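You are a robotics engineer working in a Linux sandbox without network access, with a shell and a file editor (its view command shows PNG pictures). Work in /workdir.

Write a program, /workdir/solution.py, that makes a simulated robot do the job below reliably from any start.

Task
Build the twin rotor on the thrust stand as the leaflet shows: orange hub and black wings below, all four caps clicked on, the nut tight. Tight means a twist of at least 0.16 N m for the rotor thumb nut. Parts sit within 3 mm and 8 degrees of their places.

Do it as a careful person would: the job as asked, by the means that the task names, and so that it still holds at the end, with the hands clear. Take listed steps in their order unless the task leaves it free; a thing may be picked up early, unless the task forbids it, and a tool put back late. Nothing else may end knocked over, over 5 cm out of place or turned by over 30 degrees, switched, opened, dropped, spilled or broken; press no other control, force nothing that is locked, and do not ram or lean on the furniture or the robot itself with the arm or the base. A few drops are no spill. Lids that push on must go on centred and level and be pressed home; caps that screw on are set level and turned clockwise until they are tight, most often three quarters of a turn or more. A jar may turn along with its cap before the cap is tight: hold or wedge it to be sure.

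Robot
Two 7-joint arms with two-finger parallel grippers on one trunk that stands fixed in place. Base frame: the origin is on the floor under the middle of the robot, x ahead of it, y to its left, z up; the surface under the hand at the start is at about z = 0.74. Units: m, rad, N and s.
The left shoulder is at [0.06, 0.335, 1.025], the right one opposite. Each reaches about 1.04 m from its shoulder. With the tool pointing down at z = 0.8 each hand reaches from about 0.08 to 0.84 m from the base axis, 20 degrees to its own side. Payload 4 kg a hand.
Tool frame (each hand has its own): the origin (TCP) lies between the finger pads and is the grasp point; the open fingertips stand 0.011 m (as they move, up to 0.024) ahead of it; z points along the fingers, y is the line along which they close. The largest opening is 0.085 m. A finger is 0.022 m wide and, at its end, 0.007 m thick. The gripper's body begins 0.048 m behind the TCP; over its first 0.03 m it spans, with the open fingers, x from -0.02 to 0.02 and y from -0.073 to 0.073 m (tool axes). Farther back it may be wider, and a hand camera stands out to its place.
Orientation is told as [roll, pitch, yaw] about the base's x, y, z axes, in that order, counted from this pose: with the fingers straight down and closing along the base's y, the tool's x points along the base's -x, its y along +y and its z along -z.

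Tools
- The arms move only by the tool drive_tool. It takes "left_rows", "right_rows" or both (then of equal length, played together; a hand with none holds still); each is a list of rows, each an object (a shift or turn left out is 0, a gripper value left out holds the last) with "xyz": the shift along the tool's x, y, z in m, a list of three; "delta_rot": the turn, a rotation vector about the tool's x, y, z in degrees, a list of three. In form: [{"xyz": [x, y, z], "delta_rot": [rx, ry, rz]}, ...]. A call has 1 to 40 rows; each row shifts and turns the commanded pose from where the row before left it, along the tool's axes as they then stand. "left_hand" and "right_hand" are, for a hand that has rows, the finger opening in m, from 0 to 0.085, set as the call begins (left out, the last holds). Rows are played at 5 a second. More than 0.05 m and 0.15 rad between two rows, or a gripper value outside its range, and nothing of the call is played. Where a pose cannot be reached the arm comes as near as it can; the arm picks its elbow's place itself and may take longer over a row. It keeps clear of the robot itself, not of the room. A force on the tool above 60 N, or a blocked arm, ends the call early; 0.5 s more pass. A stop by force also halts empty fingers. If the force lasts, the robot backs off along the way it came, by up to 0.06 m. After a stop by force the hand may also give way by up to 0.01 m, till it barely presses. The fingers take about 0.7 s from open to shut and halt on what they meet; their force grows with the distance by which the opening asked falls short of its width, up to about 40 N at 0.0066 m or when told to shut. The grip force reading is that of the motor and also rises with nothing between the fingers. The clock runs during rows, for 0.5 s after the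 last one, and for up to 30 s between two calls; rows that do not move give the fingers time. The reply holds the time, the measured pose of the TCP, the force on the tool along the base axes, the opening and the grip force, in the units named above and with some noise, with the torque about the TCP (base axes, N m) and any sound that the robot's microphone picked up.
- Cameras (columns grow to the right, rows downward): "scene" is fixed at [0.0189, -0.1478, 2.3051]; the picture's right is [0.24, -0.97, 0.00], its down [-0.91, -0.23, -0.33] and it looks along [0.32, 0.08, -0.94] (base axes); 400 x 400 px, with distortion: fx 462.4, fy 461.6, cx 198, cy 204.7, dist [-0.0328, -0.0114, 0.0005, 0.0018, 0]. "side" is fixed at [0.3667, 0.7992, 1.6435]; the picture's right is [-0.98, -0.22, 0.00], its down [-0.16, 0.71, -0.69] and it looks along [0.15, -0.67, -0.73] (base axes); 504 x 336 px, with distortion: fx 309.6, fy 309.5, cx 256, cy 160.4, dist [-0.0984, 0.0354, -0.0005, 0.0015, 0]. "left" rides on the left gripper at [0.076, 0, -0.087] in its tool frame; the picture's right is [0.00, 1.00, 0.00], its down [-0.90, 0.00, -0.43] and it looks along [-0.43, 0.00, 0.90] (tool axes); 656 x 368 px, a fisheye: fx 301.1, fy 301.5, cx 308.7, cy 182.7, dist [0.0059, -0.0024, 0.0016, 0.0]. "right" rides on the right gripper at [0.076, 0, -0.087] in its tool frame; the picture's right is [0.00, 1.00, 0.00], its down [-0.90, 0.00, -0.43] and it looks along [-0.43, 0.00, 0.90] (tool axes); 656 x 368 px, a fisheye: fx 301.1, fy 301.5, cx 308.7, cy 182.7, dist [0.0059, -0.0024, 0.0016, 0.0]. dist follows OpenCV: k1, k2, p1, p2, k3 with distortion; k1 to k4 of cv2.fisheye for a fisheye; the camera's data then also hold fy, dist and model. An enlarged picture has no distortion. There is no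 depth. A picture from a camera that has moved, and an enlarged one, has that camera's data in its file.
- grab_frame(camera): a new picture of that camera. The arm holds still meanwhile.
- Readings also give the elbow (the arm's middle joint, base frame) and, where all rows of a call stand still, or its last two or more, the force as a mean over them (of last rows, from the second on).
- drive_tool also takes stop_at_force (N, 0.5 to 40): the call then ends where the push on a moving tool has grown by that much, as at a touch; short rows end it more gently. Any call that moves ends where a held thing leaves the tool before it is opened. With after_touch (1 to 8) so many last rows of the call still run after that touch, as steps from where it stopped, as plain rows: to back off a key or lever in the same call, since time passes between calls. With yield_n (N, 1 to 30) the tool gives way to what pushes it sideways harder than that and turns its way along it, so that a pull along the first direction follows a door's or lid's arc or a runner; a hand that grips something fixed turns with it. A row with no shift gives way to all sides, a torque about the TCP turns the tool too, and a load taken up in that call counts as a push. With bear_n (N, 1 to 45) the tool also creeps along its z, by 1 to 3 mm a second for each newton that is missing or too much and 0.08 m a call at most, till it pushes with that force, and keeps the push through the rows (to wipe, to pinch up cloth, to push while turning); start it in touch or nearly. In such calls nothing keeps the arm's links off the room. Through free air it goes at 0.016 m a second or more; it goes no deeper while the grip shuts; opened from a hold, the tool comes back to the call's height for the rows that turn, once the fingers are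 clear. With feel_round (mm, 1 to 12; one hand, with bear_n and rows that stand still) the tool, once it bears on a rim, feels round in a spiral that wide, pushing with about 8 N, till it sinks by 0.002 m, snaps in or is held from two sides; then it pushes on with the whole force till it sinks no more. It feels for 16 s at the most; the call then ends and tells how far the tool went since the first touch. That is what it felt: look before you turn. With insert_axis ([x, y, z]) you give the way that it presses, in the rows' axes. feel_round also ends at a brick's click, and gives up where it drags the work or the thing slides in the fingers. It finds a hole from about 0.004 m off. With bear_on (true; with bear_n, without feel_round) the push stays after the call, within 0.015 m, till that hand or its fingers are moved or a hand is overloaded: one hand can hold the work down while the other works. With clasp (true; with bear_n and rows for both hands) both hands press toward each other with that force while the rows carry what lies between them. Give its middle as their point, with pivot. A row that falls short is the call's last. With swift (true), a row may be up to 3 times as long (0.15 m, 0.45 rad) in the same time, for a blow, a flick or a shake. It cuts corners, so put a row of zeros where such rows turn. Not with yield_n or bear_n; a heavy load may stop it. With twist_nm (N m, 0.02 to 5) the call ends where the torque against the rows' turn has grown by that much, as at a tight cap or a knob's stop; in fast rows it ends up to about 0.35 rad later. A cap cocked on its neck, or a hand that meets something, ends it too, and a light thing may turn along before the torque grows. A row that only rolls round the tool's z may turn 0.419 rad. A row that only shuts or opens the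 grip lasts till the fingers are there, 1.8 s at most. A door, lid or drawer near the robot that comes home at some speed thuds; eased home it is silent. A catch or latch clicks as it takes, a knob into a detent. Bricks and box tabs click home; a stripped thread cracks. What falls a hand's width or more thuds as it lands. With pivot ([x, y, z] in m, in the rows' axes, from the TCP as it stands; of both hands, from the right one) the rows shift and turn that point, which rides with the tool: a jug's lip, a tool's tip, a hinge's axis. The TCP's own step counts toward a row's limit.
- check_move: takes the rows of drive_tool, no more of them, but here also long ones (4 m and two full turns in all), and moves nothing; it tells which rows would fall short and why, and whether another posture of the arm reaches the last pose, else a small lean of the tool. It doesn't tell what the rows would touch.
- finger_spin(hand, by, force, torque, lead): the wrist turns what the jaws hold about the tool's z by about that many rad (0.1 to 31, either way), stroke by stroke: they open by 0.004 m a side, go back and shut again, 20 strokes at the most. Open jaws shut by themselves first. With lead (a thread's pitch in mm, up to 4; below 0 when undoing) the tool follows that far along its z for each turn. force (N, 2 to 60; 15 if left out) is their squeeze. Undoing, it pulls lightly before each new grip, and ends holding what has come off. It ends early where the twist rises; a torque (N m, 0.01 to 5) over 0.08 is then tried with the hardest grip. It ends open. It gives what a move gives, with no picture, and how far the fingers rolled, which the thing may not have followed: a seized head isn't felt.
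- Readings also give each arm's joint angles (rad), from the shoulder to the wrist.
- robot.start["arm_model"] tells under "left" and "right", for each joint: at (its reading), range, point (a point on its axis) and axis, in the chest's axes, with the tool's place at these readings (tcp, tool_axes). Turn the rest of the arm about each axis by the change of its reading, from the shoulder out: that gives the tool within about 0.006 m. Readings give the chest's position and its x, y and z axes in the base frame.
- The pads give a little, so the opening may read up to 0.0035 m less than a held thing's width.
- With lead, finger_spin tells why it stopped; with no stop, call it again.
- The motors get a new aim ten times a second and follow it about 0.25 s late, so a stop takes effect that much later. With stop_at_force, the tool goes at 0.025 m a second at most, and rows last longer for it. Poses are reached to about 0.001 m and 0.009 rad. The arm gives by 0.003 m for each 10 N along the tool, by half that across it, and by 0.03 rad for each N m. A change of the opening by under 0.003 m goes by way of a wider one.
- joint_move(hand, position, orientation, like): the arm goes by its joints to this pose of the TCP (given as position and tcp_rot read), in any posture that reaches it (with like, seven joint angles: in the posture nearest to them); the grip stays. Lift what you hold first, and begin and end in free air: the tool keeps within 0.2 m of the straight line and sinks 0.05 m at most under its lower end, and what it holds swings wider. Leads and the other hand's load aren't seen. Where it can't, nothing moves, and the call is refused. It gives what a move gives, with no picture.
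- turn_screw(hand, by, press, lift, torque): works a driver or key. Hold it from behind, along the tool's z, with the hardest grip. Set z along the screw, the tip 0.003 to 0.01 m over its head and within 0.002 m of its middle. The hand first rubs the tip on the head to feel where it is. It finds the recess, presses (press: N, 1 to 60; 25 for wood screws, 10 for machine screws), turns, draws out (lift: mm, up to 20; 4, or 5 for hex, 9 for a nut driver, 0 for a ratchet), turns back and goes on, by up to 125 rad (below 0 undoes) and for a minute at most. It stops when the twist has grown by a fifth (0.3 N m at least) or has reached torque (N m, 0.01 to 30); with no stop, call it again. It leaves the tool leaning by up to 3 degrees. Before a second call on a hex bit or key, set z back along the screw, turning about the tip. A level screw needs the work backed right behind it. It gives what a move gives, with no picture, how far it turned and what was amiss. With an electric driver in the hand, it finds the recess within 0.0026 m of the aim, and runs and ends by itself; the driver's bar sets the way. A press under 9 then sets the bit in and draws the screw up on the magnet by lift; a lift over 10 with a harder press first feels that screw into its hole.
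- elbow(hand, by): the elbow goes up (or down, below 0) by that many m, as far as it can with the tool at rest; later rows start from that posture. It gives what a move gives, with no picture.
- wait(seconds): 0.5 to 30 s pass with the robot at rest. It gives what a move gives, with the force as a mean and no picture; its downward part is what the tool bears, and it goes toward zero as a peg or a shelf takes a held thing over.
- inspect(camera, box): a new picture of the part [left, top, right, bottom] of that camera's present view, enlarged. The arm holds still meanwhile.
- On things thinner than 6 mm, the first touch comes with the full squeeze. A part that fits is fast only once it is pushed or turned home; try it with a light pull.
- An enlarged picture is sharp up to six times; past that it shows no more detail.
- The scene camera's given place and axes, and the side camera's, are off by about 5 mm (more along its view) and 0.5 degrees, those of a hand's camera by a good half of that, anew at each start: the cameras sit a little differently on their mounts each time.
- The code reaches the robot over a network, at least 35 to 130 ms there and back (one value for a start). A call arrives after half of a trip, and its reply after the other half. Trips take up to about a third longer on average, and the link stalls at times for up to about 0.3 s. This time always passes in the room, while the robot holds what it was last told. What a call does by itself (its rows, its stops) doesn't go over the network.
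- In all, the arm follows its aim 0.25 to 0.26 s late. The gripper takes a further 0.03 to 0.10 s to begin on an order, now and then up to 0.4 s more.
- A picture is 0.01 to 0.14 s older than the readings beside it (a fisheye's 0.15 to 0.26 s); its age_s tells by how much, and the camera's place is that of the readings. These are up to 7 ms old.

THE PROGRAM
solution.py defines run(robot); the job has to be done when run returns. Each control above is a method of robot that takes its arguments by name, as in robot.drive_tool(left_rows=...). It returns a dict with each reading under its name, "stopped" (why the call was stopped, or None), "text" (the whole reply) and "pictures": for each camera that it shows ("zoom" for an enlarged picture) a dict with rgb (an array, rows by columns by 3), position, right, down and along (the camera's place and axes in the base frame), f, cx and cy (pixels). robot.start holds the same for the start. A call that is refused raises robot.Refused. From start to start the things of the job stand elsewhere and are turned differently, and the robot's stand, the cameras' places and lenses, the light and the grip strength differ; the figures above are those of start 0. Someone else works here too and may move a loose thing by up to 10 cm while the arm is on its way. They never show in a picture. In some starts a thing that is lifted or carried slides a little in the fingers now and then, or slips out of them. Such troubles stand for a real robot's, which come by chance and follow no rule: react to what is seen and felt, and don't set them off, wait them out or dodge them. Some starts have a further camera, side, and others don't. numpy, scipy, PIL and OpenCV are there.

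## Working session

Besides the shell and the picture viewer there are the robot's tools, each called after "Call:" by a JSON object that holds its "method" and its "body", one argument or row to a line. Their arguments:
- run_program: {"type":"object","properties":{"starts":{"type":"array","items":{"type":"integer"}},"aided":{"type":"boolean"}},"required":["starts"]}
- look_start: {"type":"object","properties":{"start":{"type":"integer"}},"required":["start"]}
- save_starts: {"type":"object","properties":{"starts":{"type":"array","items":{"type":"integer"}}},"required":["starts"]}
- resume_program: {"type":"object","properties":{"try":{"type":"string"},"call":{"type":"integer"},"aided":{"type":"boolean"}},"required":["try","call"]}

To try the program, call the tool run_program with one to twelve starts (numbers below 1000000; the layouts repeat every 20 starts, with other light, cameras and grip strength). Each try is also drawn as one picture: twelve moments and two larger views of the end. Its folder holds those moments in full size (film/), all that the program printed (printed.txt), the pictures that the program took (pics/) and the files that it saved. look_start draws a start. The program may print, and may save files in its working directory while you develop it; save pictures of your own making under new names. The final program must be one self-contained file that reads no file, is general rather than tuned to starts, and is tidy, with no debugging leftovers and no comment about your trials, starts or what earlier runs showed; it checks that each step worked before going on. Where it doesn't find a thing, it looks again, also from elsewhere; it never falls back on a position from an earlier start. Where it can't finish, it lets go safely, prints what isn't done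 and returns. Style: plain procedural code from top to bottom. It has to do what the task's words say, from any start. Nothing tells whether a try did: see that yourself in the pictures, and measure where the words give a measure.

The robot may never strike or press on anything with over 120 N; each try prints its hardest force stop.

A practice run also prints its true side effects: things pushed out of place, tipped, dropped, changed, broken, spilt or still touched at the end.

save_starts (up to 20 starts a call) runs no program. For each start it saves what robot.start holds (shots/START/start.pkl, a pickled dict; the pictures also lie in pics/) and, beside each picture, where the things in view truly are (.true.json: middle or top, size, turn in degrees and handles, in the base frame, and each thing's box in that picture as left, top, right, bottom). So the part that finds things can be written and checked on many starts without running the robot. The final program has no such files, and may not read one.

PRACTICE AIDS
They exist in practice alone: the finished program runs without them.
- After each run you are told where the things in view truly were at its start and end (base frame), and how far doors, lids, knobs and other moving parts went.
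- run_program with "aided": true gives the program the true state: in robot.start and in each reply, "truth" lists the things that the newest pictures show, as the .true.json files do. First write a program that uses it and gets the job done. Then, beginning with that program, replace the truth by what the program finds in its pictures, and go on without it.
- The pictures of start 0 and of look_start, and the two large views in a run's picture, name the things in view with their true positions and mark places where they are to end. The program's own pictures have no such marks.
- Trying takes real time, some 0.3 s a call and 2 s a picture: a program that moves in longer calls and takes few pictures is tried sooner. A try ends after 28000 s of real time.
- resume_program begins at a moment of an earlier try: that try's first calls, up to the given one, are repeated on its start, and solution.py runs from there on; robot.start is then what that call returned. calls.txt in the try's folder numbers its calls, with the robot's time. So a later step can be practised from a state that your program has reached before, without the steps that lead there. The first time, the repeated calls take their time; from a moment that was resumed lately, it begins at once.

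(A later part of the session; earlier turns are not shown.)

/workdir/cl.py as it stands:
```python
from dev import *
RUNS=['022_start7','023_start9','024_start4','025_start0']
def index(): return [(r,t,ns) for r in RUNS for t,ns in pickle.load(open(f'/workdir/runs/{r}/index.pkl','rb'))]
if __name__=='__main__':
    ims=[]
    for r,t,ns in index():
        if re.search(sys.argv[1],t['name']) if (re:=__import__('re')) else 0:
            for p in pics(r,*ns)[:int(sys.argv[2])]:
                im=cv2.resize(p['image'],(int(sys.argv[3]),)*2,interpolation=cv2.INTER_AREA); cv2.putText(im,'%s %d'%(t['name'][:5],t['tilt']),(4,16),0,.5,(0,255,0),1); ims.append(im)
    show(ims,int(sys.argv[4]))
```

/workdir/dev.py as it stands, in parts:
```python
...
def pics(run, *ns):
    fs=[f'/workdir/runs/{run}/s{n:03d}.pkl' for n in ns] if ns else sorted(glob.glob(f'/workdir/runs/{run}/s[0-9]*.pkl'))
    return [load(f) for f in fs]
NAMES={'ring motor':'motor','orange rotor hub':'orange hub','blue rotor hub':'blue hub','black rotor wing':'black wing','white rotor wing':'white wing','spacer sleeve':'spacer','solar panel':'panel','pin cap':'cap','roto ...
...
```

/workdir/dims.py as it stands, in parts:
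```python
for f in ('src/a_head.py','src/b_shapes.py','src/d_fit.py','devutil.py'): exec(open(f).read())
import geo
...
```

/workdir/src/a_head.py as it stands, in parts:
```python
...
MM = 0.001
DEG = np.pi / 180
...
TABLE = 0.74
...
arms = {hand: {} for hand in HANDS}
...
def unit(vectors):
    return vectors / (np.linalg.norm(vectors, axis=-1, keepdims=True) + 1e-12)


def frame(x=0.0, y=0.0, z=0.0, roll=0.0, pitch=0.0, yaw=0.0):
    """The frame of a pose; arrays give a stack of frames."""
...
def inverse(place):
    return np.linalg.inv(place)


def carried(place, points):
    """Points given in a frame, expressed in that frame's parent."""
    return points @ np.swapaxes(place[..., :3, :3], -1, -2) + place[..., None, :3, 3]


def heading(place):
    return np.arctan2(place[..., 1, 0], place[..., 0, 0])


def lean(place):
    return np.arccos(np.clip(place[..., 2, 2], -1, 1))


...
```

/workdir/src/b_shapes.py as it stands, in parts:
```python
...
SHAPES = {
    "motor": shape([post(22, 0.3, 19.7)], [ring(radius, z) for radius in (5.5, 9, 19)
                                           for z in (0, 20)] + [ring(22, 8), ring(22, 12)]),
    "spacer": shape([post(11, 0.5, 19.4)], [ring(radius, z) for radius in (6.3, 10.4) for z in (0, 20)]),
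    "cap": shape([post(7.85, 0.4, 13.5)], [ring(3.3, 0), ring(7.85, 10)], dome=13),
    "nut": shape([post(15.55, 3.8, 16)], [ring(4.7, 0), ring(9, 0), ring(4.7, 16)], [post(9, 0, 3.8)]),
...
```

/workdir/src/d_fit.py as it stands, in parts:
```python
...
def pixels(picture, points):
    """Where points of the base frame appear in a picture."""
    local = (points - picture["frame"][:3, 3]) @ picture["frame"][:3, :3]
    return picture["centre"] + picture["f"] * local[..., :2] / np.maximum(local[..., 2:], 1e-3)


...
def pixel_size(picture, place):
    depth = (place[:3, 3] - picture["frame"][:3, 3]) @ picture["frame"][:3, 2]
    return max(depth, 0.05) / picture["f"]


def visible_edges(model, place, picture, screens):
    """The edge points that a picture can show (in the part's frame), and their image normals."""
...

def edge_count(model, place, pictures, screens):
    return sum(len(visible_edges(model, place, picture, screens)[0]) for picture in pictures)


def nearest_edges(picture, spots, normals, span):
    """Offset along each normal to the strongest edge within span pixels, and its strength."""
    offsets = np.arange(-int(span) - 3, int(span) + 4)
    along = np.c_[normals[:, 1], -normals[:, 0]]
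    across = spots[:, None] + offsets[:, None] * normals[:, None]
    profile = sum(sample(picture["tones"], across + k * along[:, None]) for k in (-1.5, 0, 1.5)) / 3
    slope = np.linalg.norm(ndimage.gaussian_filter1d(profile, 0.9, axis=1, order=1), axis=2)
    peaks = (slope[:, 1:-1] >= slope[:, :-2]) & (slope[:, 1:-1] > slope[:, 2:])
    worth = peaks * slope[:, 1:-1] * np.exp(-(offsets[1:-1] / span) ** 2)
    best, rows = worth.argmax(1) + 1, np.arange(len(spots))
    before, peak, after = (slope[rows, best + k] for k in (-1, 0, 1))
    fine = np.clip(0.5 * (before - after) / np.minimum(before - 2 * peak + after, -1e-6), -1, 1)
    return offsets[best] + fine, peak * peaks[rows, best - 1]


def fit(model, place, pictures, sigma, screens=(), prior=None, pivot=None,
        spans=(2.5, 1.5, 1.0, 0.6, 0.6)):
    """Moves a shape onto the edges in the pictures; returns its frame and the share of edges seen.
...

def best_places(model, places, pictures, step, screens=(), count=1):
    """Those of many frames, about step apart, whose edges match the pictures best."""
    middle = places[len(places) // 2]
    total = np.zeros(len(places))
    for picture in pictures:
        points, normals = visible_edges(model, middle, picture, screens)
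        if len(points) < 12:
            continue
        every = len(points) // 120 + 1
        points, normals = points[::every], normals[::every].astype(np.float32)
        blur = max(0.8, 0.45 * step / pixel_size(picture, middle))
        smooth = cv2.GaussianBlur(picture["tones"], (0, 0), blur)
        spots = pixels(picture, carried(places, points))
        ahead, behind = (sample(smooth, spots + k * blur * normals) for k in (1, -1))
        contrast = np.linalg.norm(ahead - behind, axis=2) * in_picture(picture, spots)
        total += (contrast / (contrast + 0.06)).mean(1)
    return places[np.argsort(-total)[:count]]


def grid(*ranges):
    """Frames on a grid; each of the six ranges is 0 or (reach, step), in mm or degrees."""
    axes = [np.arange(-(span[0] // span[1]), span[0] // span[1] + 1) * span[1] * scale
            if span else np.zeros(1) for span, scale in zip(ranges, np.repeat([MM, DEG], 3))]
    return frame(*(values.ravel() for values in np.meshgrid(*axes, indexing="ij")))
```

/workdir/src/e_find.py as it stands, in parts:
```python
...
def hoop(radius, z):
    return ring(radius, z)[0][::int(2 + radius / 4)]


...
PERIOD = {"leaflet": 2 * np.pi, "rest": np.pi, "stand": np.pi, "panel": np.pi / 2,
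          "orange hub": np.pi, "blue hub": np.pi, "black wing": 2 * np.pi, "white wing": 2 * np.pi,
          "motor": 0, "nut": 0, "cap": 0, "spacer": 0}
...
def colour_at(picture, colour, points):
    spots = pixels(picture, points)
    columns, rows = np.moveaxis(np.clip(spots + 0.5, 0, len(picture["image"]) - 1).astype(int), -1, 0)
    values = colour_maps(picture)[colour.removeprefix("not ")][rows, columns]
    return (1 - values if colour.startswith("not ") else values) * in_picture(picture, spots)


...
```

View /workdir/mont.png

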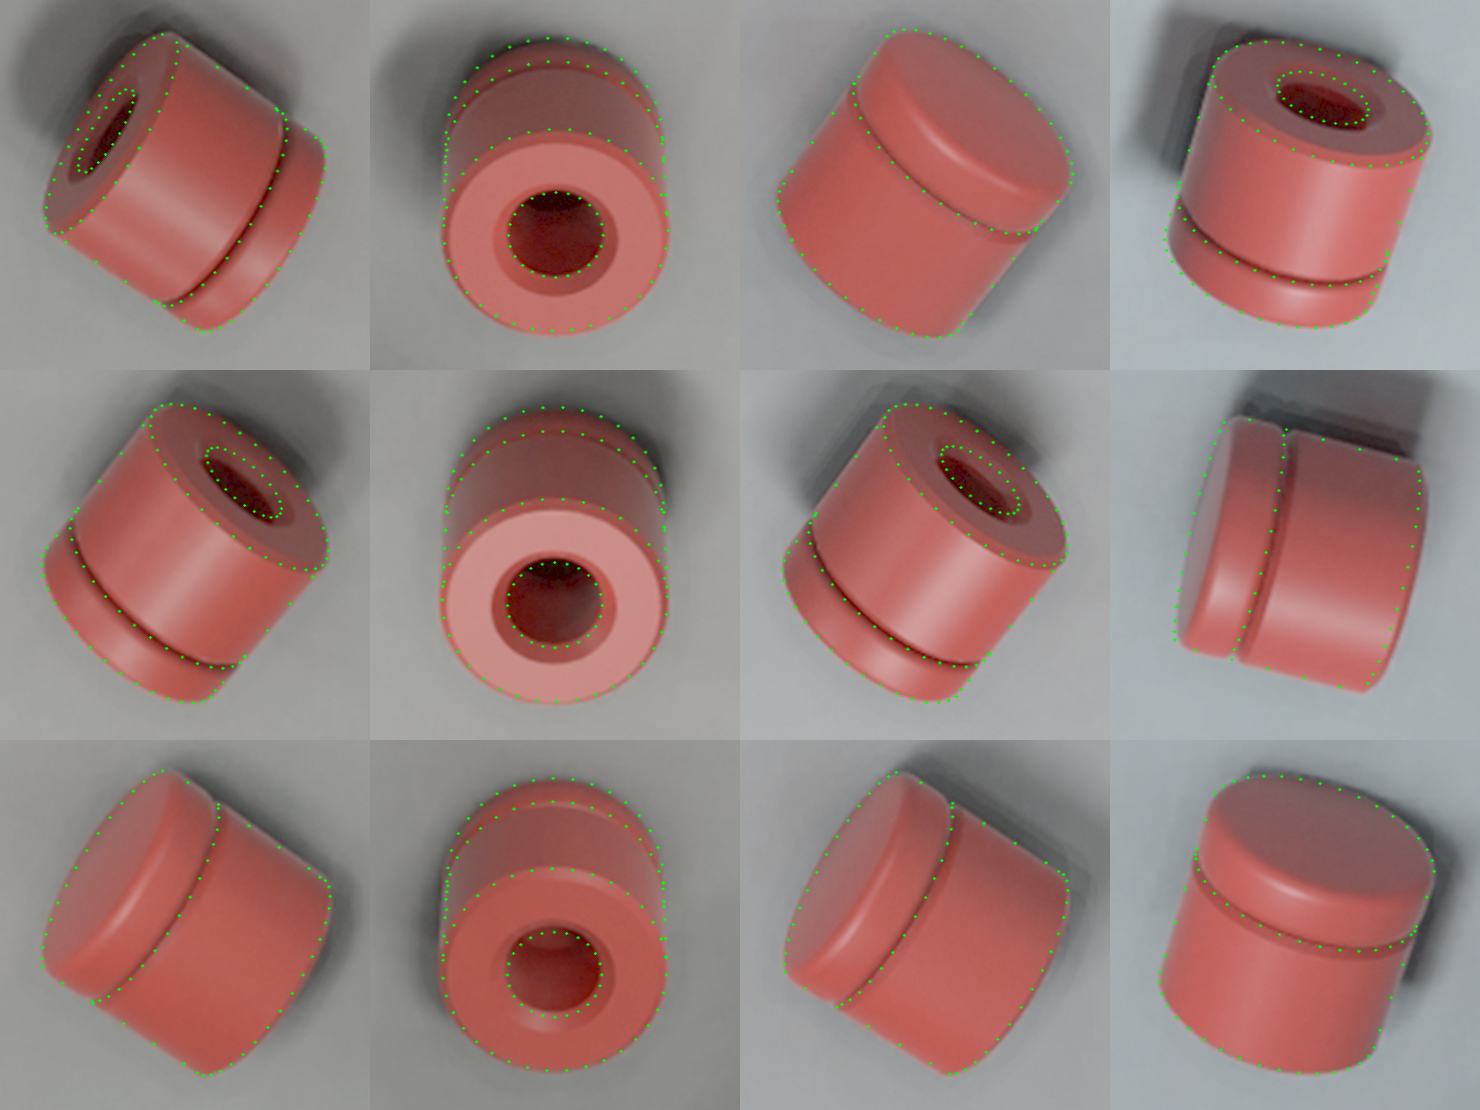

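```bash
cd /workdir && sed -i 's/\[ring(3.3, 0), ring(7.85, 10)\]/[ring(3.2, 0.45), ring(7.85, 9.6)]/' src/b_shapes.py && cat > src/e_pose.py <<'E'


# ---------------------------------------------------------------- telling how a fallen part lies

# The angles (degrees) by which a part can have tipped over and still lie at rest.
TIPS = {"motor": (0, 90, 180), "cap": (0, 90, 180), "nut": (0, 90, 180), "spacer": (0, 90),
        "orange hub": (0, 90), "blue hub": (0, 90), "black wing": (0, 180), "white wing": (0, 180),
        "panel": (0,)}


def resting(kind, tip):
    """A part's frame in a level one under its middle, with its top tipped toward that one's x."""
    turn = frame(pitch=tip * DEG) @ frame(yaw=np.pi / 2 * ("hub" in kind and tip > 0))
    corners = carried(turn, SHAPES[kind]["corners"])
    return frame(*-corners.mean(0)[:2], -corners[:, 2].min()) @ turn


def tip_of(part):
    return min(TIPS[part["kind"]], key=lambda tip: abs(tip * DEG - lean(part["place"])))


def centre_of(part):
    return carried(part["place"], SHAPES[part["kind"]]["corners"]).mean(0)


def identify(part, pictures, screens):
    """The frame of a roughly known part that explains the pictures best, and its share of edges."""
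    kind, (x, y, _) = part["kind"], centre_of(part)
    model, guesses, results = SHAPES[kind], [], []
    for tip in TIPS[kind]:
        period = np.pi * (1 if kind == "spacer" else 2) if tip == 90 else PERIOD[kind]
        yaws = np.arange(0, period or DEG, (10 if PERIOD[kind] else 20) * DEG)
        if "wing" in kind:
            yaws = [heading(part["place"]) + tip * DEG]
        for yaw in yaws:
            level = frame(x, y, TABLE + 0.006, yaw=yaw)
            places = level @ grid((12, 2), (12, 2), (6, 3), 0, 0, 0) @ resting(kind, tip)
            guesses.append((best_places(model, places, pictures, 2 * MM, screens)[0], yaw))
    for place, yaw in guesses:
        pivot = frame(*centre_of({"kind": kind, "place": place}), yaw=yaw)
        turning = 10 if PERIOD[kind] or 1 < lean(place) < 2 else 0
        place, share = fit(model, place, pictures, [4, 4, 4, 8, 8, turning], screens, pivot=pivot,
                           spans=(3, 2.5, 2, 1.5, 1, 0.6, 0.6))
        results.append(((share - 0.5) * edge_count(model, place, pictures, screens), share, place))
    return sorted(results, key=lambda result: -result[0])
E
cat > t.py <<'E'
from cl import *
from multiprocessing import Pool
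def one(a):
    r,t,ns=a; k=NAMES[t['name']]
    rng=np.random.default_rng(ns[0]); c=np.array(t['centre']); 
    P=pics(r,*ns); t0=time.time()
    g=frame(*(c[:2]+rng.normal(0,.004 if 'wing' not in k else .001,2)),TABLE,yaw=t['yaw']*DEG)@resting(k,0)
    R=identify({'kind':k,'place':g},P,[])
    best={}
    for sc,sh,pl in R: best.setdefault(tip_of({'kind':k,'place':pl}),(sc,sh,pl))
    return '%-10s %3d | '%(k,t['tilt'])+' | '.join('%d: %.0f %.2f lean %.0f'%(tip,sc,sh,lean(pl)/DEG) for tip,(sc,sh,pl) in best.items())+' err %s %.1fs'%(((centre_of({'kind':k,'place':R[0][2]})-c)*1000).round(1),time.time()-t0)
if __name__=='__main__':
    cv2.setNumThreads(1)
    with Pool(4) as p: print('\n'.join(sorted(p.map(one,[a for a in index() if sys.argv[1] in a[1]['name']]))))
E
nproc; OMP_NUM_THREADS=1 python t.py ''
```

```text
2
black wing   2 | 0: 221 0.84 lean 3 | 180: 185 0.78 lean 177 err [ 0.4  0.5 -0.4] 1.1s
black wing   3 | 0: 239 0.86 lean 3 | 180: 205 0.81 lean 178 err [-0.  -0.4 -0.6] 1.2s
black wing   3 | 0: 252 0.87 lean 3 | 180: 211 0.81 lean 178 err [-0.2  0.4 -0.3] 0.5s
black wing   4 | 0: 297 0.95 lean 4 | 180: 223 0.84 lean 177 err [-0.1  0.2 -0.5] 0.5s
black wing  10 | 0: 161 0.75 lean 12 | 180: 127 0.69 lean 170 err [-0.3  0.2  0.5] 1.4s
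black wing 170 | 180: 235 0.86 lean 172 | 0: 172 0.76 lean 8 err [0.3 0.4 0.1] 1.1s
black wing 178 | 180: 240 0.86 lean 178 | 0: 206 0.81 lean 4 err [-0.6  0.2  0.4] 1.1s
black wing 178 | 180: 268 0.90 lean 178 | 0: 252 0.88 lean 2 err [ 0.3  0.2 -0.2] 1.2s
blue hub    90 | 90: 474 0.91 lean 90 | 0: -282 0.30 lean 4 err [-0.2  0.8  0.4] 46.6s
cap         90 | 90: 102 0.94 lean 89 | 0: 8 0.54 lean 3 | 180: -17 0.45 lean 177 err [-0.2 -0.1  0.2] 11.9s
cap         90 | 90: 113 0.99 lean 91 | 0: -6 0.47 lean 6 | 180: -22 0.43 lean 172 err [0.1 0.1 0.4] 12.2s
cap         90 | 90: 122 0.95 lean 91 | 180: 2 0.51 lean 180 | 0: -2 0.49 lean 2 err [0.2 0.5 0.1] 12.5s
cap         90 | 90: 93 0.91 lean 89 | 0: 6 0.53 lean 5 | 180: -4 0.49 lean 179 err [ 0.6 -0.5  0.7] 12.7s
cap         90 | 90: 94 0.88 lean 88 | 0: 9 0.55 lean 3 | 180: 5 0.52 lean 176 err [0.2 0.1 0.7] 11.3s
cap        180 | 180: 136 0.95 lean 179 | 0: 59 0.82 lean 0 | 90: 29 0.64 lean 85 err [-0.6 -0.4  0.7] 11.8s
cap        180 | 180: 146 0.96 lean 179 | 0: 62 0.82 lean 0 | 90: 34 0.63 lean 95 err [-0.1  0.1 -0.1] 12.3s
cap        180 | 180: 148 0.98 lean 179 | 0: 66 0.85 lean 1 | 90: 32 0.64 lean 87 err [-0.3  0.4 -0.2] 12.3s
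cap        180 | 180: 154 0.98 lean 180 | 0: 61 0.81 lean 0 | 90: 25 0.59 lean 97 err [-0.2 -0.2 -0.2] 11.5s
motor       90 | 90: 384 0.95 lean 90 | 0: -189 0.30 lean 3 | 180: -189 0.30 lean 176 err [0.1 0.1 0.2] 17.6s
motor      180 | 180: 340 0.86 lean 179 | 0: 335 0.85 lean 1 | 90: -137 0.35 lean 92 err [-0.4 -0.3  0.1] 17.2s
nut          0 | 0: 133 0.89 lean 1 | 180: 46 0.60 lean 179 | 90: -35 0.41 lean 85 err [ 0.5 -0.1 -0. ] 10.7s
nut          0 | 0: 148 0.94 lean 1 | 180: 69 0.65 lean 179 | 90: -32 0.41 lean 87 err [ 0.4 -0.3 -0.1] 12.7s
nut        143 | 180: 2 0.50 lean 170 | 90: -7 0.48 lean 97 | 0: -7 0.48 lean 3 err [-0.5  0.  -7.1] 12.0s
nut        180 | 180: 170 0.88 lean 180 | 0: 117 0.85 lean 1 | 90: 16 0.55 lean 89 err [ 0.5 -0.2 -0.5] 13.9s
orange hub  13 | 0: 28 0.52 lean 2 | 90: -109 0.40 lean 86 err [-1.6  1.8 -2.1] 50.9s
orange hub  90 | 90: 330 0.79 lean 91 | 0: -324 0.28 lean 2 err [0.9 0.2 1. ] 50.8s
orange hub  90 | 90: 475 0.93 lean 90 | 0: -286 0.29 lean 5 err [0.1 0.4 0.4] 34.5s
spacer      90 | 90: 113 0.73 lean 92 | 0: -46 0.40 lean 2 err [ 0.2  0.1 -0.1] 6.6s
spacer     180 | 0: 188 0.91 lean 0 | 90: 4 0.51 lean 95 err [-0.3  0.3  0. ] 6.8s
spacer     180 | 0: 193 0.92 lean 1 | 90: -1 0.50 lean 92 err [-0.  -0.5 -0.1] 6.3s
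white wing   3 | 0: 277 0.92 lean 3 | 180: 209 0.81 lean 178 err [-0.5 -0.5  0.6] 1.1s
white wing   3 | 0: 297 0.93 lean 3 | 180: 242 0.85 lean 178 err [-0.3  0.2 -0. ] 1.1s
white wing   3 | 0: 314 0.97 lean 3 | 180: 246 0.87 lean 178 err [ 0.3 -0.3  0.2] 1.2s
white wing   5 | 0: 301 0.95 lean 4 | 180: 205 0.81 lean 176 err [ 0.3  0.1 -0.5] 1.4s
white wing 178 | 0: 252 0.88 lean 3 | 180: 237 0.86 lean 178 err [ 0.4  0.1 -0.8] 1.1s
white wing 178 | 180: 289 0.93 lean 179 | 0: 247 0.87 lean 2 err [ 0.2 -0.  -0.2] 1.3s
```

```bash
cd /workdir && cat > t.py <<'E'
from cl import *
S=[]
for r,t,ns in index():
    k=NAMES[t['name']]
    if 'wing' not in k: continue
    P=pics(r,*ns); tip=180*(t['tilt']>90); c=t['centre']; m=SHAPES[k]
    g=frame(c[0],c[1],TABLE,yaw=(t['yaw']+tip)*DEG)
    pl=best_places(m,g@grid((4,2),(4,2),(6,3),0,0,0)@resting(k,tip),P,.002)[0]
    pl,sh=fit(m,pl,P,[4,4,4,8,8,10],spans=(3,2.5,2,1.5,1,.6,.6))
    # residuals of all points
    rows=[]
    for p in P:
        pts,nr=visible_edges(m,pl,p,[]); sz=pixel_size(p,pl); sp=pixels(p,carried(pl,pts))
        miss,st=nearest_edges(p,sp,nr,max(2,1.2e-3/sz))
        J=[((pixels(p,carried(pl,pts+1e-5*e))-sp)*nr).sum(1)*sz/1e-5 for e in np.eye(3)]
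        rows.append(np.c_[pts*1000,miss*sz*1000,st,np.transpose(J)])
    S.append((k,tip,pl,np.vstack(rows),sh))
pickle.dump(S,open('wingres.pkl','wb'))
for k in ('black wing','white wing'):
  tw=-1 if 'black' in k else 1
  for tip in (0,180):
    R=np.vstack([s[3] for s in S if s[0]==k and s[1]==tip]); print(k,tip,len(R))
    for side in (1,-1):
        out=[]
        for a,b in ((-9,34),(36,47),(47,60),(60,80),(80,111),(111,129),(131,147)):
            q=R[(R[:,0]>a+.01)&(R[:,0]<b-.01)&(R[:,1]*side*tw>5)&(R[:,4]>.008)&((R[:,0]>34)|(np.abs(R[:,2]-(12-tip/15))<1))]
            A=q[:,6:8]*[side*tw,1]; w=np.ones(len(q))
            for _ in range(8):
                x=np.linalg.lstsq(A*w[:,None],q[:,3]*w,rcond=None)[0]; w=1/np.sqrt(1+((q[:,3]-A@x)/.25)**2)
            out.append('%5.2f %5.2f (%.2f)'%(*x,np.median(np.abs(q[:,3]-A@x))))
        print('  ','lead ' if side>0 else 'trail',' | '.join(out))
E
python t.py
```

```text
black wing 0 3309
   lead  -0.09 -0.15 (0.16) | -0.02 -0.16 (0.16) | -0.10 -0.03 (0.15) | -0.05 -0.01 (0.12) | -0.07 -0.04 (0.13) |  0.01 -0.28 (0.14) |  0.08  0.08 (0.13)
   trail -0.30  0.41 (0.26) | -0.19 -0.05 (0.14) |  0.05 -0.13 (0.09) |  0.07 -0.10 (0.10) |  0.02 -0.17 (0.06) |  0.00 -0.12 (0.07) | -0.01  0.18 (0.13)
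black wing 180 1974
   lead  -0.18  0.07 (0.12) | -0.05 -0.25 (0.12) |  0.11 -0.12 (0.14) |  0.05  0.07 (0.12) | -0.05  0.23 (0.09) | -0.05  0.12 (0.06) | -0.08  0.26 (0.12)
   trail -0.05  0.34 (0.09) | -0.18 -0.18 (0.10) | -0.13 -0.26 (0.08) | -0.09 -0.19 (0.11) | -0.14 -0.32 (0.08) | -0.11 -0.26 (0.07) |  0.05  0.25 (0.08)
white wing 0 2686
   lead  -0.03 -0.16 (0.06) |  0.06 -0.12 (0.13) |  0.16  0.02 (0.12) |  0.10  0.13 (0.09) |  0.05  0.14 (0.09) |  0.09  0.05 (0.09) | -0.06  0.11 (0.09)
   trail -0.08  0.01 (0.10) |  0.10  0.12 (0.10) |  0.17 -0.13 (0.06) |  0.10 -0.13 (0.10) |  0.05 -0.26 (0.05) |  0.02 -0.30 (0.06) |  0.06 -0.10 (0.13)
white wing 180 1331
   lead  -0.10 -0.11 (0.05) |  0.12 -0.58 (0.11) | -0.01 -0.32 (0.10) | -0.09 -0.14 (0.11) | -0.14 -0.02 (0.11) | -0.15  0.04 (0.09) |  0.11  0.60 (0.08)
   trail -0.13  0.37 (0.04) | -0.16 -0.07 (0.09) | -0.02 -0.27 (0.08) | -0.07 -0.12 (0.06) | -0.12 -0.15 (0.07) | -0.09 -0.06 (0.07) | -0.15  0.54 (0.17)
```

```bash
cd /workdir && python - <<'E'
s=open('src/d_fit.py').read()
a=s.index('def edge_count'); b=s.index('def nearest_edges(')
s=s[:a]+s[b:]
s=s.replace('''def best_places(''','''def evidence(model, place, pictures, screens):
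    """How much pictures speak for a frame: each edge point that is met adds to it, others take."""
    total = 0.0
    for picture in pictures:
        points, normals = visible_edges(model, place, picture, screens)
        if len(points):
            size, spots = pixel_size(picture, place), pixels(picture, carried(place, points))
            miss, strength = nearest_edges(picture, spots, normals, max(2.0, MM / size))
            total += ((strength > 0.008) * np.exp(-(miss * size / (0.35 * MM)) ** 2) - 0.33).sum()
    return total


def best_places(''')
open('src/d_fit.py','w').write(s)
s=open('src/e_pose.py').read()
a=s.index('def identify')
s=s[:a]+'''def centre_of(kind, place):
    return carried(place, SHAPES[kind]["corners"]).mean(0)


def coils_shown(place, pictures):
    """How much the coils of a motor show on its top and not on its bottom."""
    total = 0.0
    for picture in pictures:
        eye = carried(inverse(place), picture["frame"][None, :3, 3])[0]
        for z, sign in ((20, 1), (0, -1)):
            if sign * unit(eye)[2] > 0.25:
                total += sign * (colour_at(picture, "coil", carried(place, hoop(14, z))).mean() - 0.3)
    return total


def settled(kind, place, pictures, screens):
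    """A guess at a part fitted freely to pictures: the evidence, the share of edges, the frame."""
    model, pivot = SHAPES[kind], frame(*centre_of(kind, place), yaw=heading(place))
    turning = 10 if PERIOD[kind] or 1 < lean(place) < 2 else 0
    place, share = fit(model, place, pictures, [4, 4, 4, 8, 8, turning], screens, pivot=pivot,
                       spans=(3, 2.5, 2, 1.5, 1, 0.6, 0.6))
    colours = 100 * coils_shown(place, pictures) if kind == "motor" else 0.0
    return evidence(model, place, pictures, screens) + colours, share, place


def identify(kind, rough, pictures, screens):
    """The best fit of a part near a rough frame, among all the ways in which it can lie or lean."""
    model, (x, y, _), results = SHAPES[kind], centre_of(kind, rough), []
    for tip in TIPS[kind]:
        period = np.pi * (1 if kind == "spacer" else 2) if tip == 90 else PERIOD[kind]
        yaws = np.arange(0, period or DEG, (12 if PERIOD[kind] else 20) * DEG)
        fits = []
        for yaw in [heading(rough) + tip * DEG] if "wing" in kind else yaws:
            places = frame(x, y, TABLE + 0.006, yaw=yaw) @ grid((12, 2), (12, 2), (6, 3), 0, 0, 0)
            guess = best_places(model, places @ resting(kind, tip), pictures, 2 * MM, screens)[0]
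            fits.append(settled(kind, guess, pictures, screens))
        level = max(fits, key=lambda result: result[0])
        pivot = frame(*centre_of(kind, level[2]), yaw=heading(level[2]))
        leans = pivot @ grid((4, 2), (4, 2), (6, 3), (36, 9), (27, 9), 0) @ inverse(pivot) @ level[2]
        guesses = best_places(model, leans, pictures, 2 * MM, screens, 4)
        results += [level] + [settled(kind, guess, pictures, screens) for guess in guesses]
    return sorted(results, key=lambda result: -result[0])
'''
a=s.index('def centre_of(part)'); b=s.index('def centre_of(kind')
s=s[:a]+s[b:]
open('src/e_pose.py','w').write(s)
E
cat > t.py <<'E'
from cl import *
from multiprocessing import Pool
def one(a):
    r,t,ns=a; k=NAMES[t['name']]
    rng=np.random.default_rng(ns[0]); c=np.array(t['centre']); 
    P=pics(r,*ns); t0=time.time()
    arms[P[0]['hand']]['grey']=P[0]['grey']
    g=frame(*(c[:2]+rng.normal(0,.004 if 'wing' not in k else .001,2)),TABLE,yaw=t['yaw']*DEG)@resting(k,0)
    R=identify(k,g,P,[])
    best={}
    for sc,sh,pl in R: best.setdefault(tip_of({'kind':k,'place':pl}),(sc,sh,pl))
    return '%-10s %3d | '%(k,t['tilt'])+' | '.join('%d: %.0f %.2f lean %.0f'%(tip,sc,sh,lean(pl)/DEG) for tip,(sc,sh,pl) in best.items())+' err %s %.1fs'%(((centre_of(k,R[0][2])-c)*1000).round(1),time.time()-t0)
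if __name__=='__main__':
    cv2.setNumThreads(1)
    with Pool(2) as p: print('\n'.join(sorted(p.map(one,[a for a in index() if __import__('re').search(sys.argv[1],a[1]['name'])],1))))
E
time OMP_NUM_THREADS=1 python t.py ''
```

```text
black wing   2 | 0: 198 0.84 lean 3 | 180: 164 0.77 lean 176 err [ 0.4  0.5 -0.4] 2.9s
black wing   3 | 0: 249 0.87 lean 3 | 180: 188 0.81 lean 178 err [-0.2  0.4 -0.3] 3.4s
black wing   3 | 180: 219 0.82 lean 178 | 0: 204 0.87 lean 3 err [-0.  -0.5  0.7] 3.2s
black wing   4 | 0: 264 0.95 lean 4 | 180: 231 0.84 lean 177 err [-0.1  0.2 -0.5] 3.2s
black wing  10 | 0: 166 0.75 lean 12 | 180: 126 0.69 lean 170 err [-0.3  0.2  0.5] 3.1s
black wing 170 | 180: 202 0.87 lean 172 | 0: 174 0.79 lean 10 err [0.3 0.4 0.1] 3.2s
black wing 178 | 180: 206 0.86 lean 178 | 0: 176 0.81 lean 4 err [-0.6  0.2  0.4] 2.9s
black wing 178 | 180: 290 0.90 lean 178 | 0: 243 0.88 lean 2 err [ 0.3  0.2 -0.2] 3.1s
blue hub    90 | 90: 376 0.91 lean 90 | 0: -192 0.30 lean 28 err [-0.2  0.8  0.4] 21.2s
cap         90 | 90: 102 0.93 lean 91 | 0: 8 0.53 lean 24 | 180: -12 0.47 lean 165 err [0.  0.1 0.3] 8.6s
cap         90 | 90: 122 0.96 lean 92 | 0: 22 0.65 lean 23 | 180: 8 0.55 lean 160 err [0.2 0.5 0.1] 7.7s
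cap         90 | 90: 68 0.89 lean 87 | 0: 14 0.61 lean 16 | 180: 13 0.53 lean 164 err [-0.4 -0.2  0.3] 8.0s
cap         90 | 90: 70 0.89 lean 88 | 0: 4 0.55 lean 3 | 180: 1 0.52 lean 176 err [0.1 0.1 0.7] 8.5s
cap         90 | 90: 81 0.88 lean 89 | 0: 14 0.64 lean 12 | 180: 6 0.53 lean 171 err [ 0.6 -0.5  0.7] 8.0s
cap        180 | 180: 131 0.94 lean 179 | 0: 57 0.82 lean 1 | 90: 23 0.63 lean 84 err [-0.6 -0.4  0.6] 7.5s
cap        180 | 180: 135 0.98 lean 180 | 0: 66 0.81 lean 1 | 90: 23 0.62 lean 100 err [-0.2 -0.2 -0.2] 8.5s
cap        180 | 180: 139 0.96 lean 179 | 0: 65 0.83 lean 1 | 90: 25 0.63 lean 100 err [-0.1  0.1 -0.1] 8.5s
cap        180 | 180: 147 0.98 lean 179 | 0: 74 0.85 lean 0 | 90: 20 0.61 lean 88 err [-0.3  0.4 -0.2] 8.2s
motor       90 | 90: 393 0.95 lean 90 | 180: -51 0.32 lean 176 | 0: -152 0.34 lean 15 err [0.1 0.1 0.2] 11.7s
motor      180 | 180: 359 0.86 lean 179 | 0: 163 0.85 lean 1 | 90: -93 0.35 lean 88 err [-0.4 -0.3  0.1] 12.9s
nut          0 | 0: 106 0.89 lean 1 | 180: 46 0.62 lean 178 | 90: -7 0.47 lean 62 err [ 0.5 -0.   0. ] 9.5s
nut          0 | 0: 110 0.93 lean 0 | 180: 62 0.65 lean 179 | 90: -19 0.42 lean 66 err [ 0.3 -0.3 -0. ] 9.2s
nut        143 | 180: 129 0.84 lean 143 | 0: 94 0.83 lean 38 | 90: -12 0.49 lean 63 err [-0.2 -0.4  0.1] 9.6s
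nut        180 | 180: 120 0.87 lean 179 | 0: 88 0.85 lean 1 | 90: 9 0.51 lean 91 err [ 0.5 -0.2 -0.5] 9.5s
orange hub  13 | 0: 432 0.87 lean 13 | 90: -7 0.44 lean 89 err [-0.2 -0.  -0.7] 21.8s
orange hub  90 | 90: 255 0.80 lean 91 | 0: -168 0.29 lean 27 err [0.9 0.2 1. ] 21.8s
orange hub  90 | 90: 433 0.93 lean 90 | 0: -139 0.35 lean 25 err [0.1 0.4 0.3] 21.8s
spacer      90 | 90: 96 0.70 lean 90 | 0: -5 0.45 lean 6 err [0.2 0.  0.5] 5.4s
spacer     180 | 0: 157 0.91 lean 0 | 90: 8 0.55 lean 95 err [-0.3  0.3  0. ] 5.2s
spacer     180 | 0: 183 0.92 lean 1 | 90: -8 0.51 lean 90 err [-0.  -0.5 -0.1] 5.0s
white wing   3 | 0: 268 0.94 lean 3 | 180: 212 0.86 lean 178 err [-0.3  0.2 -0. ] 3.1s
white wing   3 | 0: 290 0.92 lean 3 | 180: 182 0.81 lean 178 err [-0.5 -0.5  0.6] 3.2s
white wing   3 | 0: 337 0.97 lean 3 | 180: 249 0.87 lean 178 err [ 0.3 -0.3  0.2] 3.3s
white wing   5 | 0: 266 0.95 lean 4 | 180: 207 0.81 lean 176 err [ 0.3  0.1 -0.5] 3.1s
white wing 178 | 180: 245 0.86 lean 178 | 0: 223 0.88 lean 3 err [0.2 0.1 0.2] 3.1s
white wing 178 | 180: 252 0.94 lean 179 | 0: 232 0.87 lean 2 err [ 0.2 -0.  -0.3] 3.1s
real	2m28.404s
user	4m30.527s
sys	0m10.641s
```

```bash
cd /workdir && cat > t2.py <<'E'
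from cl import *
def ev(model,place,pictures,tol,lo,hi,span=1.0):
    total=0
    for picture in pictures:
        points, normals = visible_edges(model, place, picture, [])
        q=(points[:,0]>lo)&(points[:,0]<hi); points,normals=points[q],normals[q]
        size, spots = pixel_size(picture, place), pixels(picture, carried(place, points))
        miss, strength = nearest_edges(picture, spots, normals, max(2.0, span*MM / size))
        total += ((strength > 0.008) * np.exp(-(miss * size / (tol * MM)) ** 2) - 0.33).sum()
    return total
for r,t,ns in sorted(index(),key=lambda a:(a[1]['name'],a[1]['tilt'])):
    k=NAMES[t['name']]
    if 'wing' not in k: continue
    P=pics(r,*ns); c=t['centre']; m=SHAPES[k]; V=[]
    for tip in (0,180):
        g=frame(c[0],c[1],TABLE+.006,yaw=(t['yaw']+tip)*DEG)
        pl=best_places(m,g@grid((4,2),(4,2),(6,3),0,0,0)@resting(k,tip),P,.002)[0]
        e,sh,pl=settled(k,pl,P,[]); e,sh,pl=settled(k,pl,P,[])
        own=[fit(m,pl,[p],[.5,.5,.5,.1,.1,.1],spans=(1,.6,.6))[0] for p in P]
        V.append([e,sh*600,ev(m,pl,P,.5,-1,1),ev(m,pl,P,.5,-1,.075),ev(m,pl,P,.35,-1,.075),ev(m,pl,P,.7,-1,.075,1.5),sum(ev(m,o,[p],.35,-1,1) for o,p in zip(own,P)),sum(ev(m,o,[p],.5,-1,1) for o,p in zip(own,P))]+[ev(m,o,[p],.5,-1,1) for o,p in zip(own,P)])
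    eyes=[carried(inverse(pl),p['frame'][None,:3,3])[0] for p in P]
    print(k,'%3d'%t['tilt'],(np.array(V[0])-V[1]).round().astype(int),[round(unit(e-[.03,0,0])[1],2) for e in eyes])
E
python t2.py
```

```text
black wing   2 [37 36 30  9 13  6 45 38 21 14  4] [np.float64(-0.2), np.float64(-0.47), np.float64(0.1)]
black wing   3 [-15  34  -3  -5 -12  -2  23  20   6   2  12] [np.float64(-0.13), np.float64(0.15), np.float64(-0.34)]
black wing   3 [59 35 41 14 28  6 74 42 13 14 15] [np.float64(0.41), np.float64(-0.33), np.float64(-0.34)]
black wing   4 [33 66 38 24 22 23 38 40  6 39 -4] [np.float64(-0.18), np.float64(0.49), np.float64(-0.42)]
black wing  10 [41 42 29 14 26 17 32 23 14  9  0] [np.float64(0.58), np.float64(-0.05), np.float64(-0.29)]
black wing 170 [-37 -57 -30 -28 -35 -18 -44 -31   0 -14 -17] [np.float64(0.01), np.float64(0.35), np.float64(-0.61)]
black wing 178 [-47 -13 -33 -27 -32 -26 -41 -23   0  -1 -22] [np.float64(0.17), np.float64(-0.11), np.float64(-0.46)]
black wing 178 [-30 -33 -28 -30 -27 -23 -45 -38 -41  -8  11] [np.float64(-0.41), np.float64(0.5), np.float64(0.22)]
white wing   3 [ 55  48  48  26  34  18 104  73  23  25  25] [np.float64(-0.31), np.float64(-0.4), np.float64(0.34)]
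white wing   3 [109  60  80  39  55  26 112  79  19  40  20] [np.float64(-0.2), np.float64(-0.49), np.float64(0.2)]
white wing   3 [88 61 69 43 53 32 94 73 19 25 29] [np.float64(0.23), np.float64(-0.41), np.float64(0.41)]
white wing   5 [58 84 59 28 28 24 88 76 35 28 13] [np.float64(0.53), np.float64(-0.42), np.float64(0.17)]
white wing 178 [-21  14  -9 -16 -22 -15 -30 -14  -4 -11   1] [np.float64(-0.15), np.float64(-0.5), np.float64(0.14)]
white wing 178 [-20 -40 -19 -35 -42 -24 -33 -23   7 -20 -10] [np.float64(0.12), np.float64(0.46), np.float64(-0.12)]
```

```bash
cd /workdir && grep -h "lower to -3.0" runs/01[56]*/detail.txt | grep -v STOP | sed 's/.*lower to -3.0://' | awk '{print}' | head -60; echo; grep -hc "lower to -3.0.*STOP" runs/016*/detail.txt; grep -n "SETBACK\|checkpoint\|   hub\|squared" runs/016_start2/detail.txt | cut -c1-120 | head -60
```

```text
 [0.3 -0.3 0.4 | 0.1 0.3 -0.1] [-4.1  1.2  5. ]  
 [-0.5 -0.3 -0.5 | 0.2 0.2 0.0] [ 1.1 -2.1  4.7]  
 [-0.1 0.9 -0.8 | 0.1 0.2 0.1] [ 0.1 -1.8  3.5]  
 [-0.4 -0.5 1.2 | -0.1 0.3 0.1] [-1.6 -0.8  5.2]  
 [-0.3 0.4 0.9 | 0.2 0.1 0.2] [-1.7 -1.4  6.8]  
 [-0.2 -0.0 1.3 | -0.0 0.1 0.0] [-1.9  1.1  7.7]  
 [-0.7 -0.1 -2.0 | -0.0 0.3 0.0] [2.7 1.4 0.6]  
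 [-0.3 -0.2 0.3 | -0.0 0.1 -0.0] [-3.2  2.8  6.5]  
 [-0.4 0.4 -0.3 | -0.2 0.1 -0.2] [ 1.2 -0.4  4. ]  
 [-0.7 -0.1 1.2 | -0.2 0.3 -0.0] [-0.2  0.7  4.3]  
 [0.1 0.9 -0.2 | 0.1 0.1 -0.1] [-1.3 -1.3  3.3]  
 [-0.5 0.3 1.0 | -0.0 0.0 0.0] [-1.   0.1  6.1]  
 [1.0 -0.7 4.2 | -0.3 -0.1 -0.1] [-0.4 -0.5  9.5]  
 [0.9 -1.2 4.1 | -0.3 -0.1 -0.1] [-0.4 -0.5 11. ]  
 [1.3 -0.9 4.1 | -0.2 -0.2 -0.0] [ 0.2  0.1 10. ]  
 [-1.0 0.6 3.0 | 0.2 -0.1 0.1] [-2.  -0.3  6.9]  
 [0.1 0.3 -0.5 | 0.1 -0.1 -0.0] [-4.4  0.5  3.6]  
 [-0.4 -0.0 0.1 | 0.0 0.0 -0.2] [-3.  -0.2  7. ]  
 [-0.6 0.5 0.0 | -0.0 0.0 0.2] [-0.1  2.8  6.1]  
 [-0.3 0.4 0.2 | 0.0 -0.1 -0.0] [-1.1  1.3  5.9]  
 [-1.1 0.0 -0.8 | -0.2 0.1 -0.1] [-0.2 -1.3  4.8]  
 [-1.4 -0.5 -1.1 | -0.0 0.1 0.5] [-0.3  2.7  6.3]  heard: snap
 [-1.8 -0.2 0.0 | -0.2 0.2 0.3] [-0.2 -0.7  2. ]  
 [-1.8 0.8 -3.8 | 0.1 -0.0 -0.1] [-1.9 -2.4  0.1]  
 [0.3 0.2 -0.3 | -0.1 0.1 0.0] [3.2 0.1 4.1]  
 [-0.2 -0.0 -0.8 | 0.1 -0.0 0.1] [-1.2 -0.3  3.1]  
 [0.3 0.6 0.0 | -0.1 0.0 -0.0] [-2.7 -1.1  5.2]  
 [0.8 0.5 -0.7 | -0.0 -0.1 -0.0] [-0.3 -0.2  2.8]  
 [0.3 0.6 1.1 | 0.2 0.1 -0.0] [-0.6 -1.1  4.3]  
 [-0.1 -1.1 1.3 | -0.1 0.1 0.3] [-2.1 -0.3  9.1]  
 [0.1 -0.1 -0.6 | 0.0 0.2 0.3] [ 0.4 -0.8  2.2]  
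 [0.4 0.1 -0.3 | -0.1 -0.0 0.3] [-2.1  1.   6.3]  
 [-0.4 -1.1 -0.0 | -0.1 -0.1 -0.1] [-0.7  0.4  6. ]  
 [0.3 0.7 0.1 | 0.2 0.1 -0.1] [ 0.5 -3.4  5.4]  
 [-0.0 0.1 1.0 | -0.0 0.3 -0.4] [-0.2  1.6  6.9]  
 [-1.0 0.6 0.1 | -0.1 -0.0 0.1] [-1.4  2.4  6.7]  
 [-0.0 0.2 0.5 | 0.0 -0.1 -0.2] [ 0.8 -1.7  8.8]  
 [-0.4 -0.3 -0.2 | 0.0 0.2 0.0] [-1.2  0.8  5.4]  
 [0.7 -0.1 0.2 | 0.2 0.1 -0.1] [-1.3  2.1  6.5]  
 [-0.2 -0.2 0.3 | -0.1 -0.0 0.1] [ 0.7 -1.5  5.9]  
 [0.1 -0.2 0.5 | 0.1 0.2 -0.1] [ 0.7 -1.7  6.3]  
 [-0.6 0.4 0.7 | -0.3 0.3 0.2] [ 0.3 -0.4  6.4]  
 [0.0 -0.0 -0.9 | -0.2 0.1 -0.1] [-0.3  0.5  4.2]  
 [-0.2 0.1 -0.0 | -0.2 0.2 0.0] [-0.3  1.1  3.4]  
 [0.4 0.1 -0.1 | 0.0 0.0 0.0] [-1.3  2.5  5.4]  
 [0.1 0.9 -0.1 | 0.0 -0.2 0.0] [ 0.5 -0.4  1.6]  
 [-0.2 -0.8 0.2 | -0.2 0.1 -0.1] [-0.1  0.4  4. ]  
 [-0.5 1.6 1.1 | 0.1 0.2 0.0] [-1.3 -0.4  7.5]  
 [-2.0 0.2 -0.4 | -0.0 0.2 0.1] [-0.1 -3.2  2.7]  
 [0.1 0.3 0.0 | -0.1 -0.1 -0.2] [0.  1.5 3.2]  
 [0.1 0.6 0.1 | -0.1 0.1 0.1] [-0.4  1.9  5.7]  
 [-0.3 -0.0 -0.2 | -0.1 -0.0 -0.2] [ 0.7 -0.2  3.9]  
 [-0.0 1.1 0.5 | 0.1 0.2 -0.1] [-1.4  0.2  4.4]  
 [0.2 0.6 3.8 | 0.1 -0.2 -0.1] [-2.4 -2.2  7.2]  
 [0.1 0.8 3.6 | 0.1 -0.2 -0.1] [-2.4 -0.9  7.9]  
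 [-0.7 0.7 3.6 | -0.0 -0.1 0.1] [-3.5 -2.4  9.4]  
 [1.1 0.7 3.4 | 0.1 -0.3 -0.1] [-1.7 -0.6  8.8]  
 [0.1 -0.1 3.5 | -0.0 -0.1 0.1] [-3.4 -3.3  8.6]  
 [0.2 1.6 3.4 | 0.1 -0.3 -0.1] [-2.3 -0.4  8.1]  
 [0.2 0.6 3.6 | -0.0 -0.2 0.1] [-1.5 -1.6  8.5]  

6
32
7
0
1
6
0
0
1:[0/0 c0 #0] checkpoint 0
11:[185/327 c67 #23] checkpoint 1
19:[236/427 c86 #26]    hub [0.4 0.0 60.0 | 0.0 0.0 89.7] 0.81
21:[244/440 c88 #26] checkpoint 2
30:[341/692 c114 #31]    hub [0.2 0.2 60.0 | 0.0 0.0 90.0] 0.80
32:[353/728 c119 #32]    hub [-0.3 0.2 60.0 | 0.0 0.0 89.8] 0.75
34:[359/739 c121 #32] checkpoint 3
39:[386/813 c132 #35]    hub [-0.2 0.2 60.0 | 0.0 0.0 90.0] 0.66
41:[399/846 c138 #36]    hub [-0.3 0.1 60.0 | 0.0 0.0 88.8] 0.74
43:[405/856 c140 #36] checkpoint 4
48:[429/901 c149 #38]    hub [-0.1 0.1 60.0 | 0.0 0.0 89.0] 0.84
51:[443/931 c156 #39]    hub [0.1 -0.0 60.0 | 0.0 0.0 87.1] 0.68
53:[449/939 c158 #39] checkpoint 5
58:[471/978 c167 #41]    hub [-0.1 0.0 60.0 | 0.0 0.0 87.5] 0.71
62:[486/1012 c174 #41]    squared by 2.5
63:[490/1020 c177 #42]    hub [-0.1 0.0 60.0 | 0.0 0.0 95.1] 0.72
65:[498/1029 c179 #42] checkpoint 6
73:[546/1130 c198 #45] checkpoint 7
80:[594/1221 c215 #48] checkpoint 8
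86:[630/1295 c229 #51]    hub [0.4 0.2 134.0 | -0.0 -0.0 -179.9] 0.91
88:[636/1305 c231 #51] checkpoint 9
93:[668/1369 c242 #54]    hub [-0.1 0.3 134.0 | 0.0 -0.0 -179.9] 0.82
95:[679/1400 c247 #55]    hub [-0.3 -0.3 134.0 | -0.0 0.0 175.5] 0.85
97:[685/1407 c249 #55] checkpoint 10
102:[711/1453 c260 #58]    hub [-0.0 -0.1 134.0 | -0.0 0.0 176.3] 0.80
104:[720/1483 c263 #58]    squared by 3.7
105:[724/1493 c266 #59]    hub [0.0 0.0 134.0 | -0.0 0.0 180.0] 0.78
107:[730/1500 c268 #59] checkpoint 11
112:[751/1544 c277 #61]    hub [0.2 0.1 134.0 | -0.0 0.0 -177.7] 0.69
115:[762/1584 c281 #61]    squared by -2.3
116:[766/1598 c285 #62]    hub [0.3 -0.2 134.0 | -0.0 -0.0 177.2] 0.80
118:[772/1607 c288 #63]    hub [0.1 0.1 134.0 | -0.0 -0.0 177.4] 0.76
120:[777/1611 c289 #63] checkpoint 12
125:[796/1642 c298 #65]    hub [-0.0 -0.2 134.0 | -0.0 -0.0 177.6] 0.74
128:[808/1678 c302 #65]    squared by 2.4
129:[811/1684 c305 #66]    hub [-0.0 -0.1 134.0 | -0.0 -0.0 179.3] 0.62
131:[817/1690 c307 #66] checkpoint 13
138:[855/1746 c323 #69] checkpoint 14
152:[1086/2112 c339 #71]    SETBACK the arm fell short
155:[1174/2295 c388 #91]    SETBACK no way to it is found
158:[1276/2488 c436 #111]    SETBACK no way to it is found
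161:[1374/2663 c483 #131]    SETBACK no way to it is found
```

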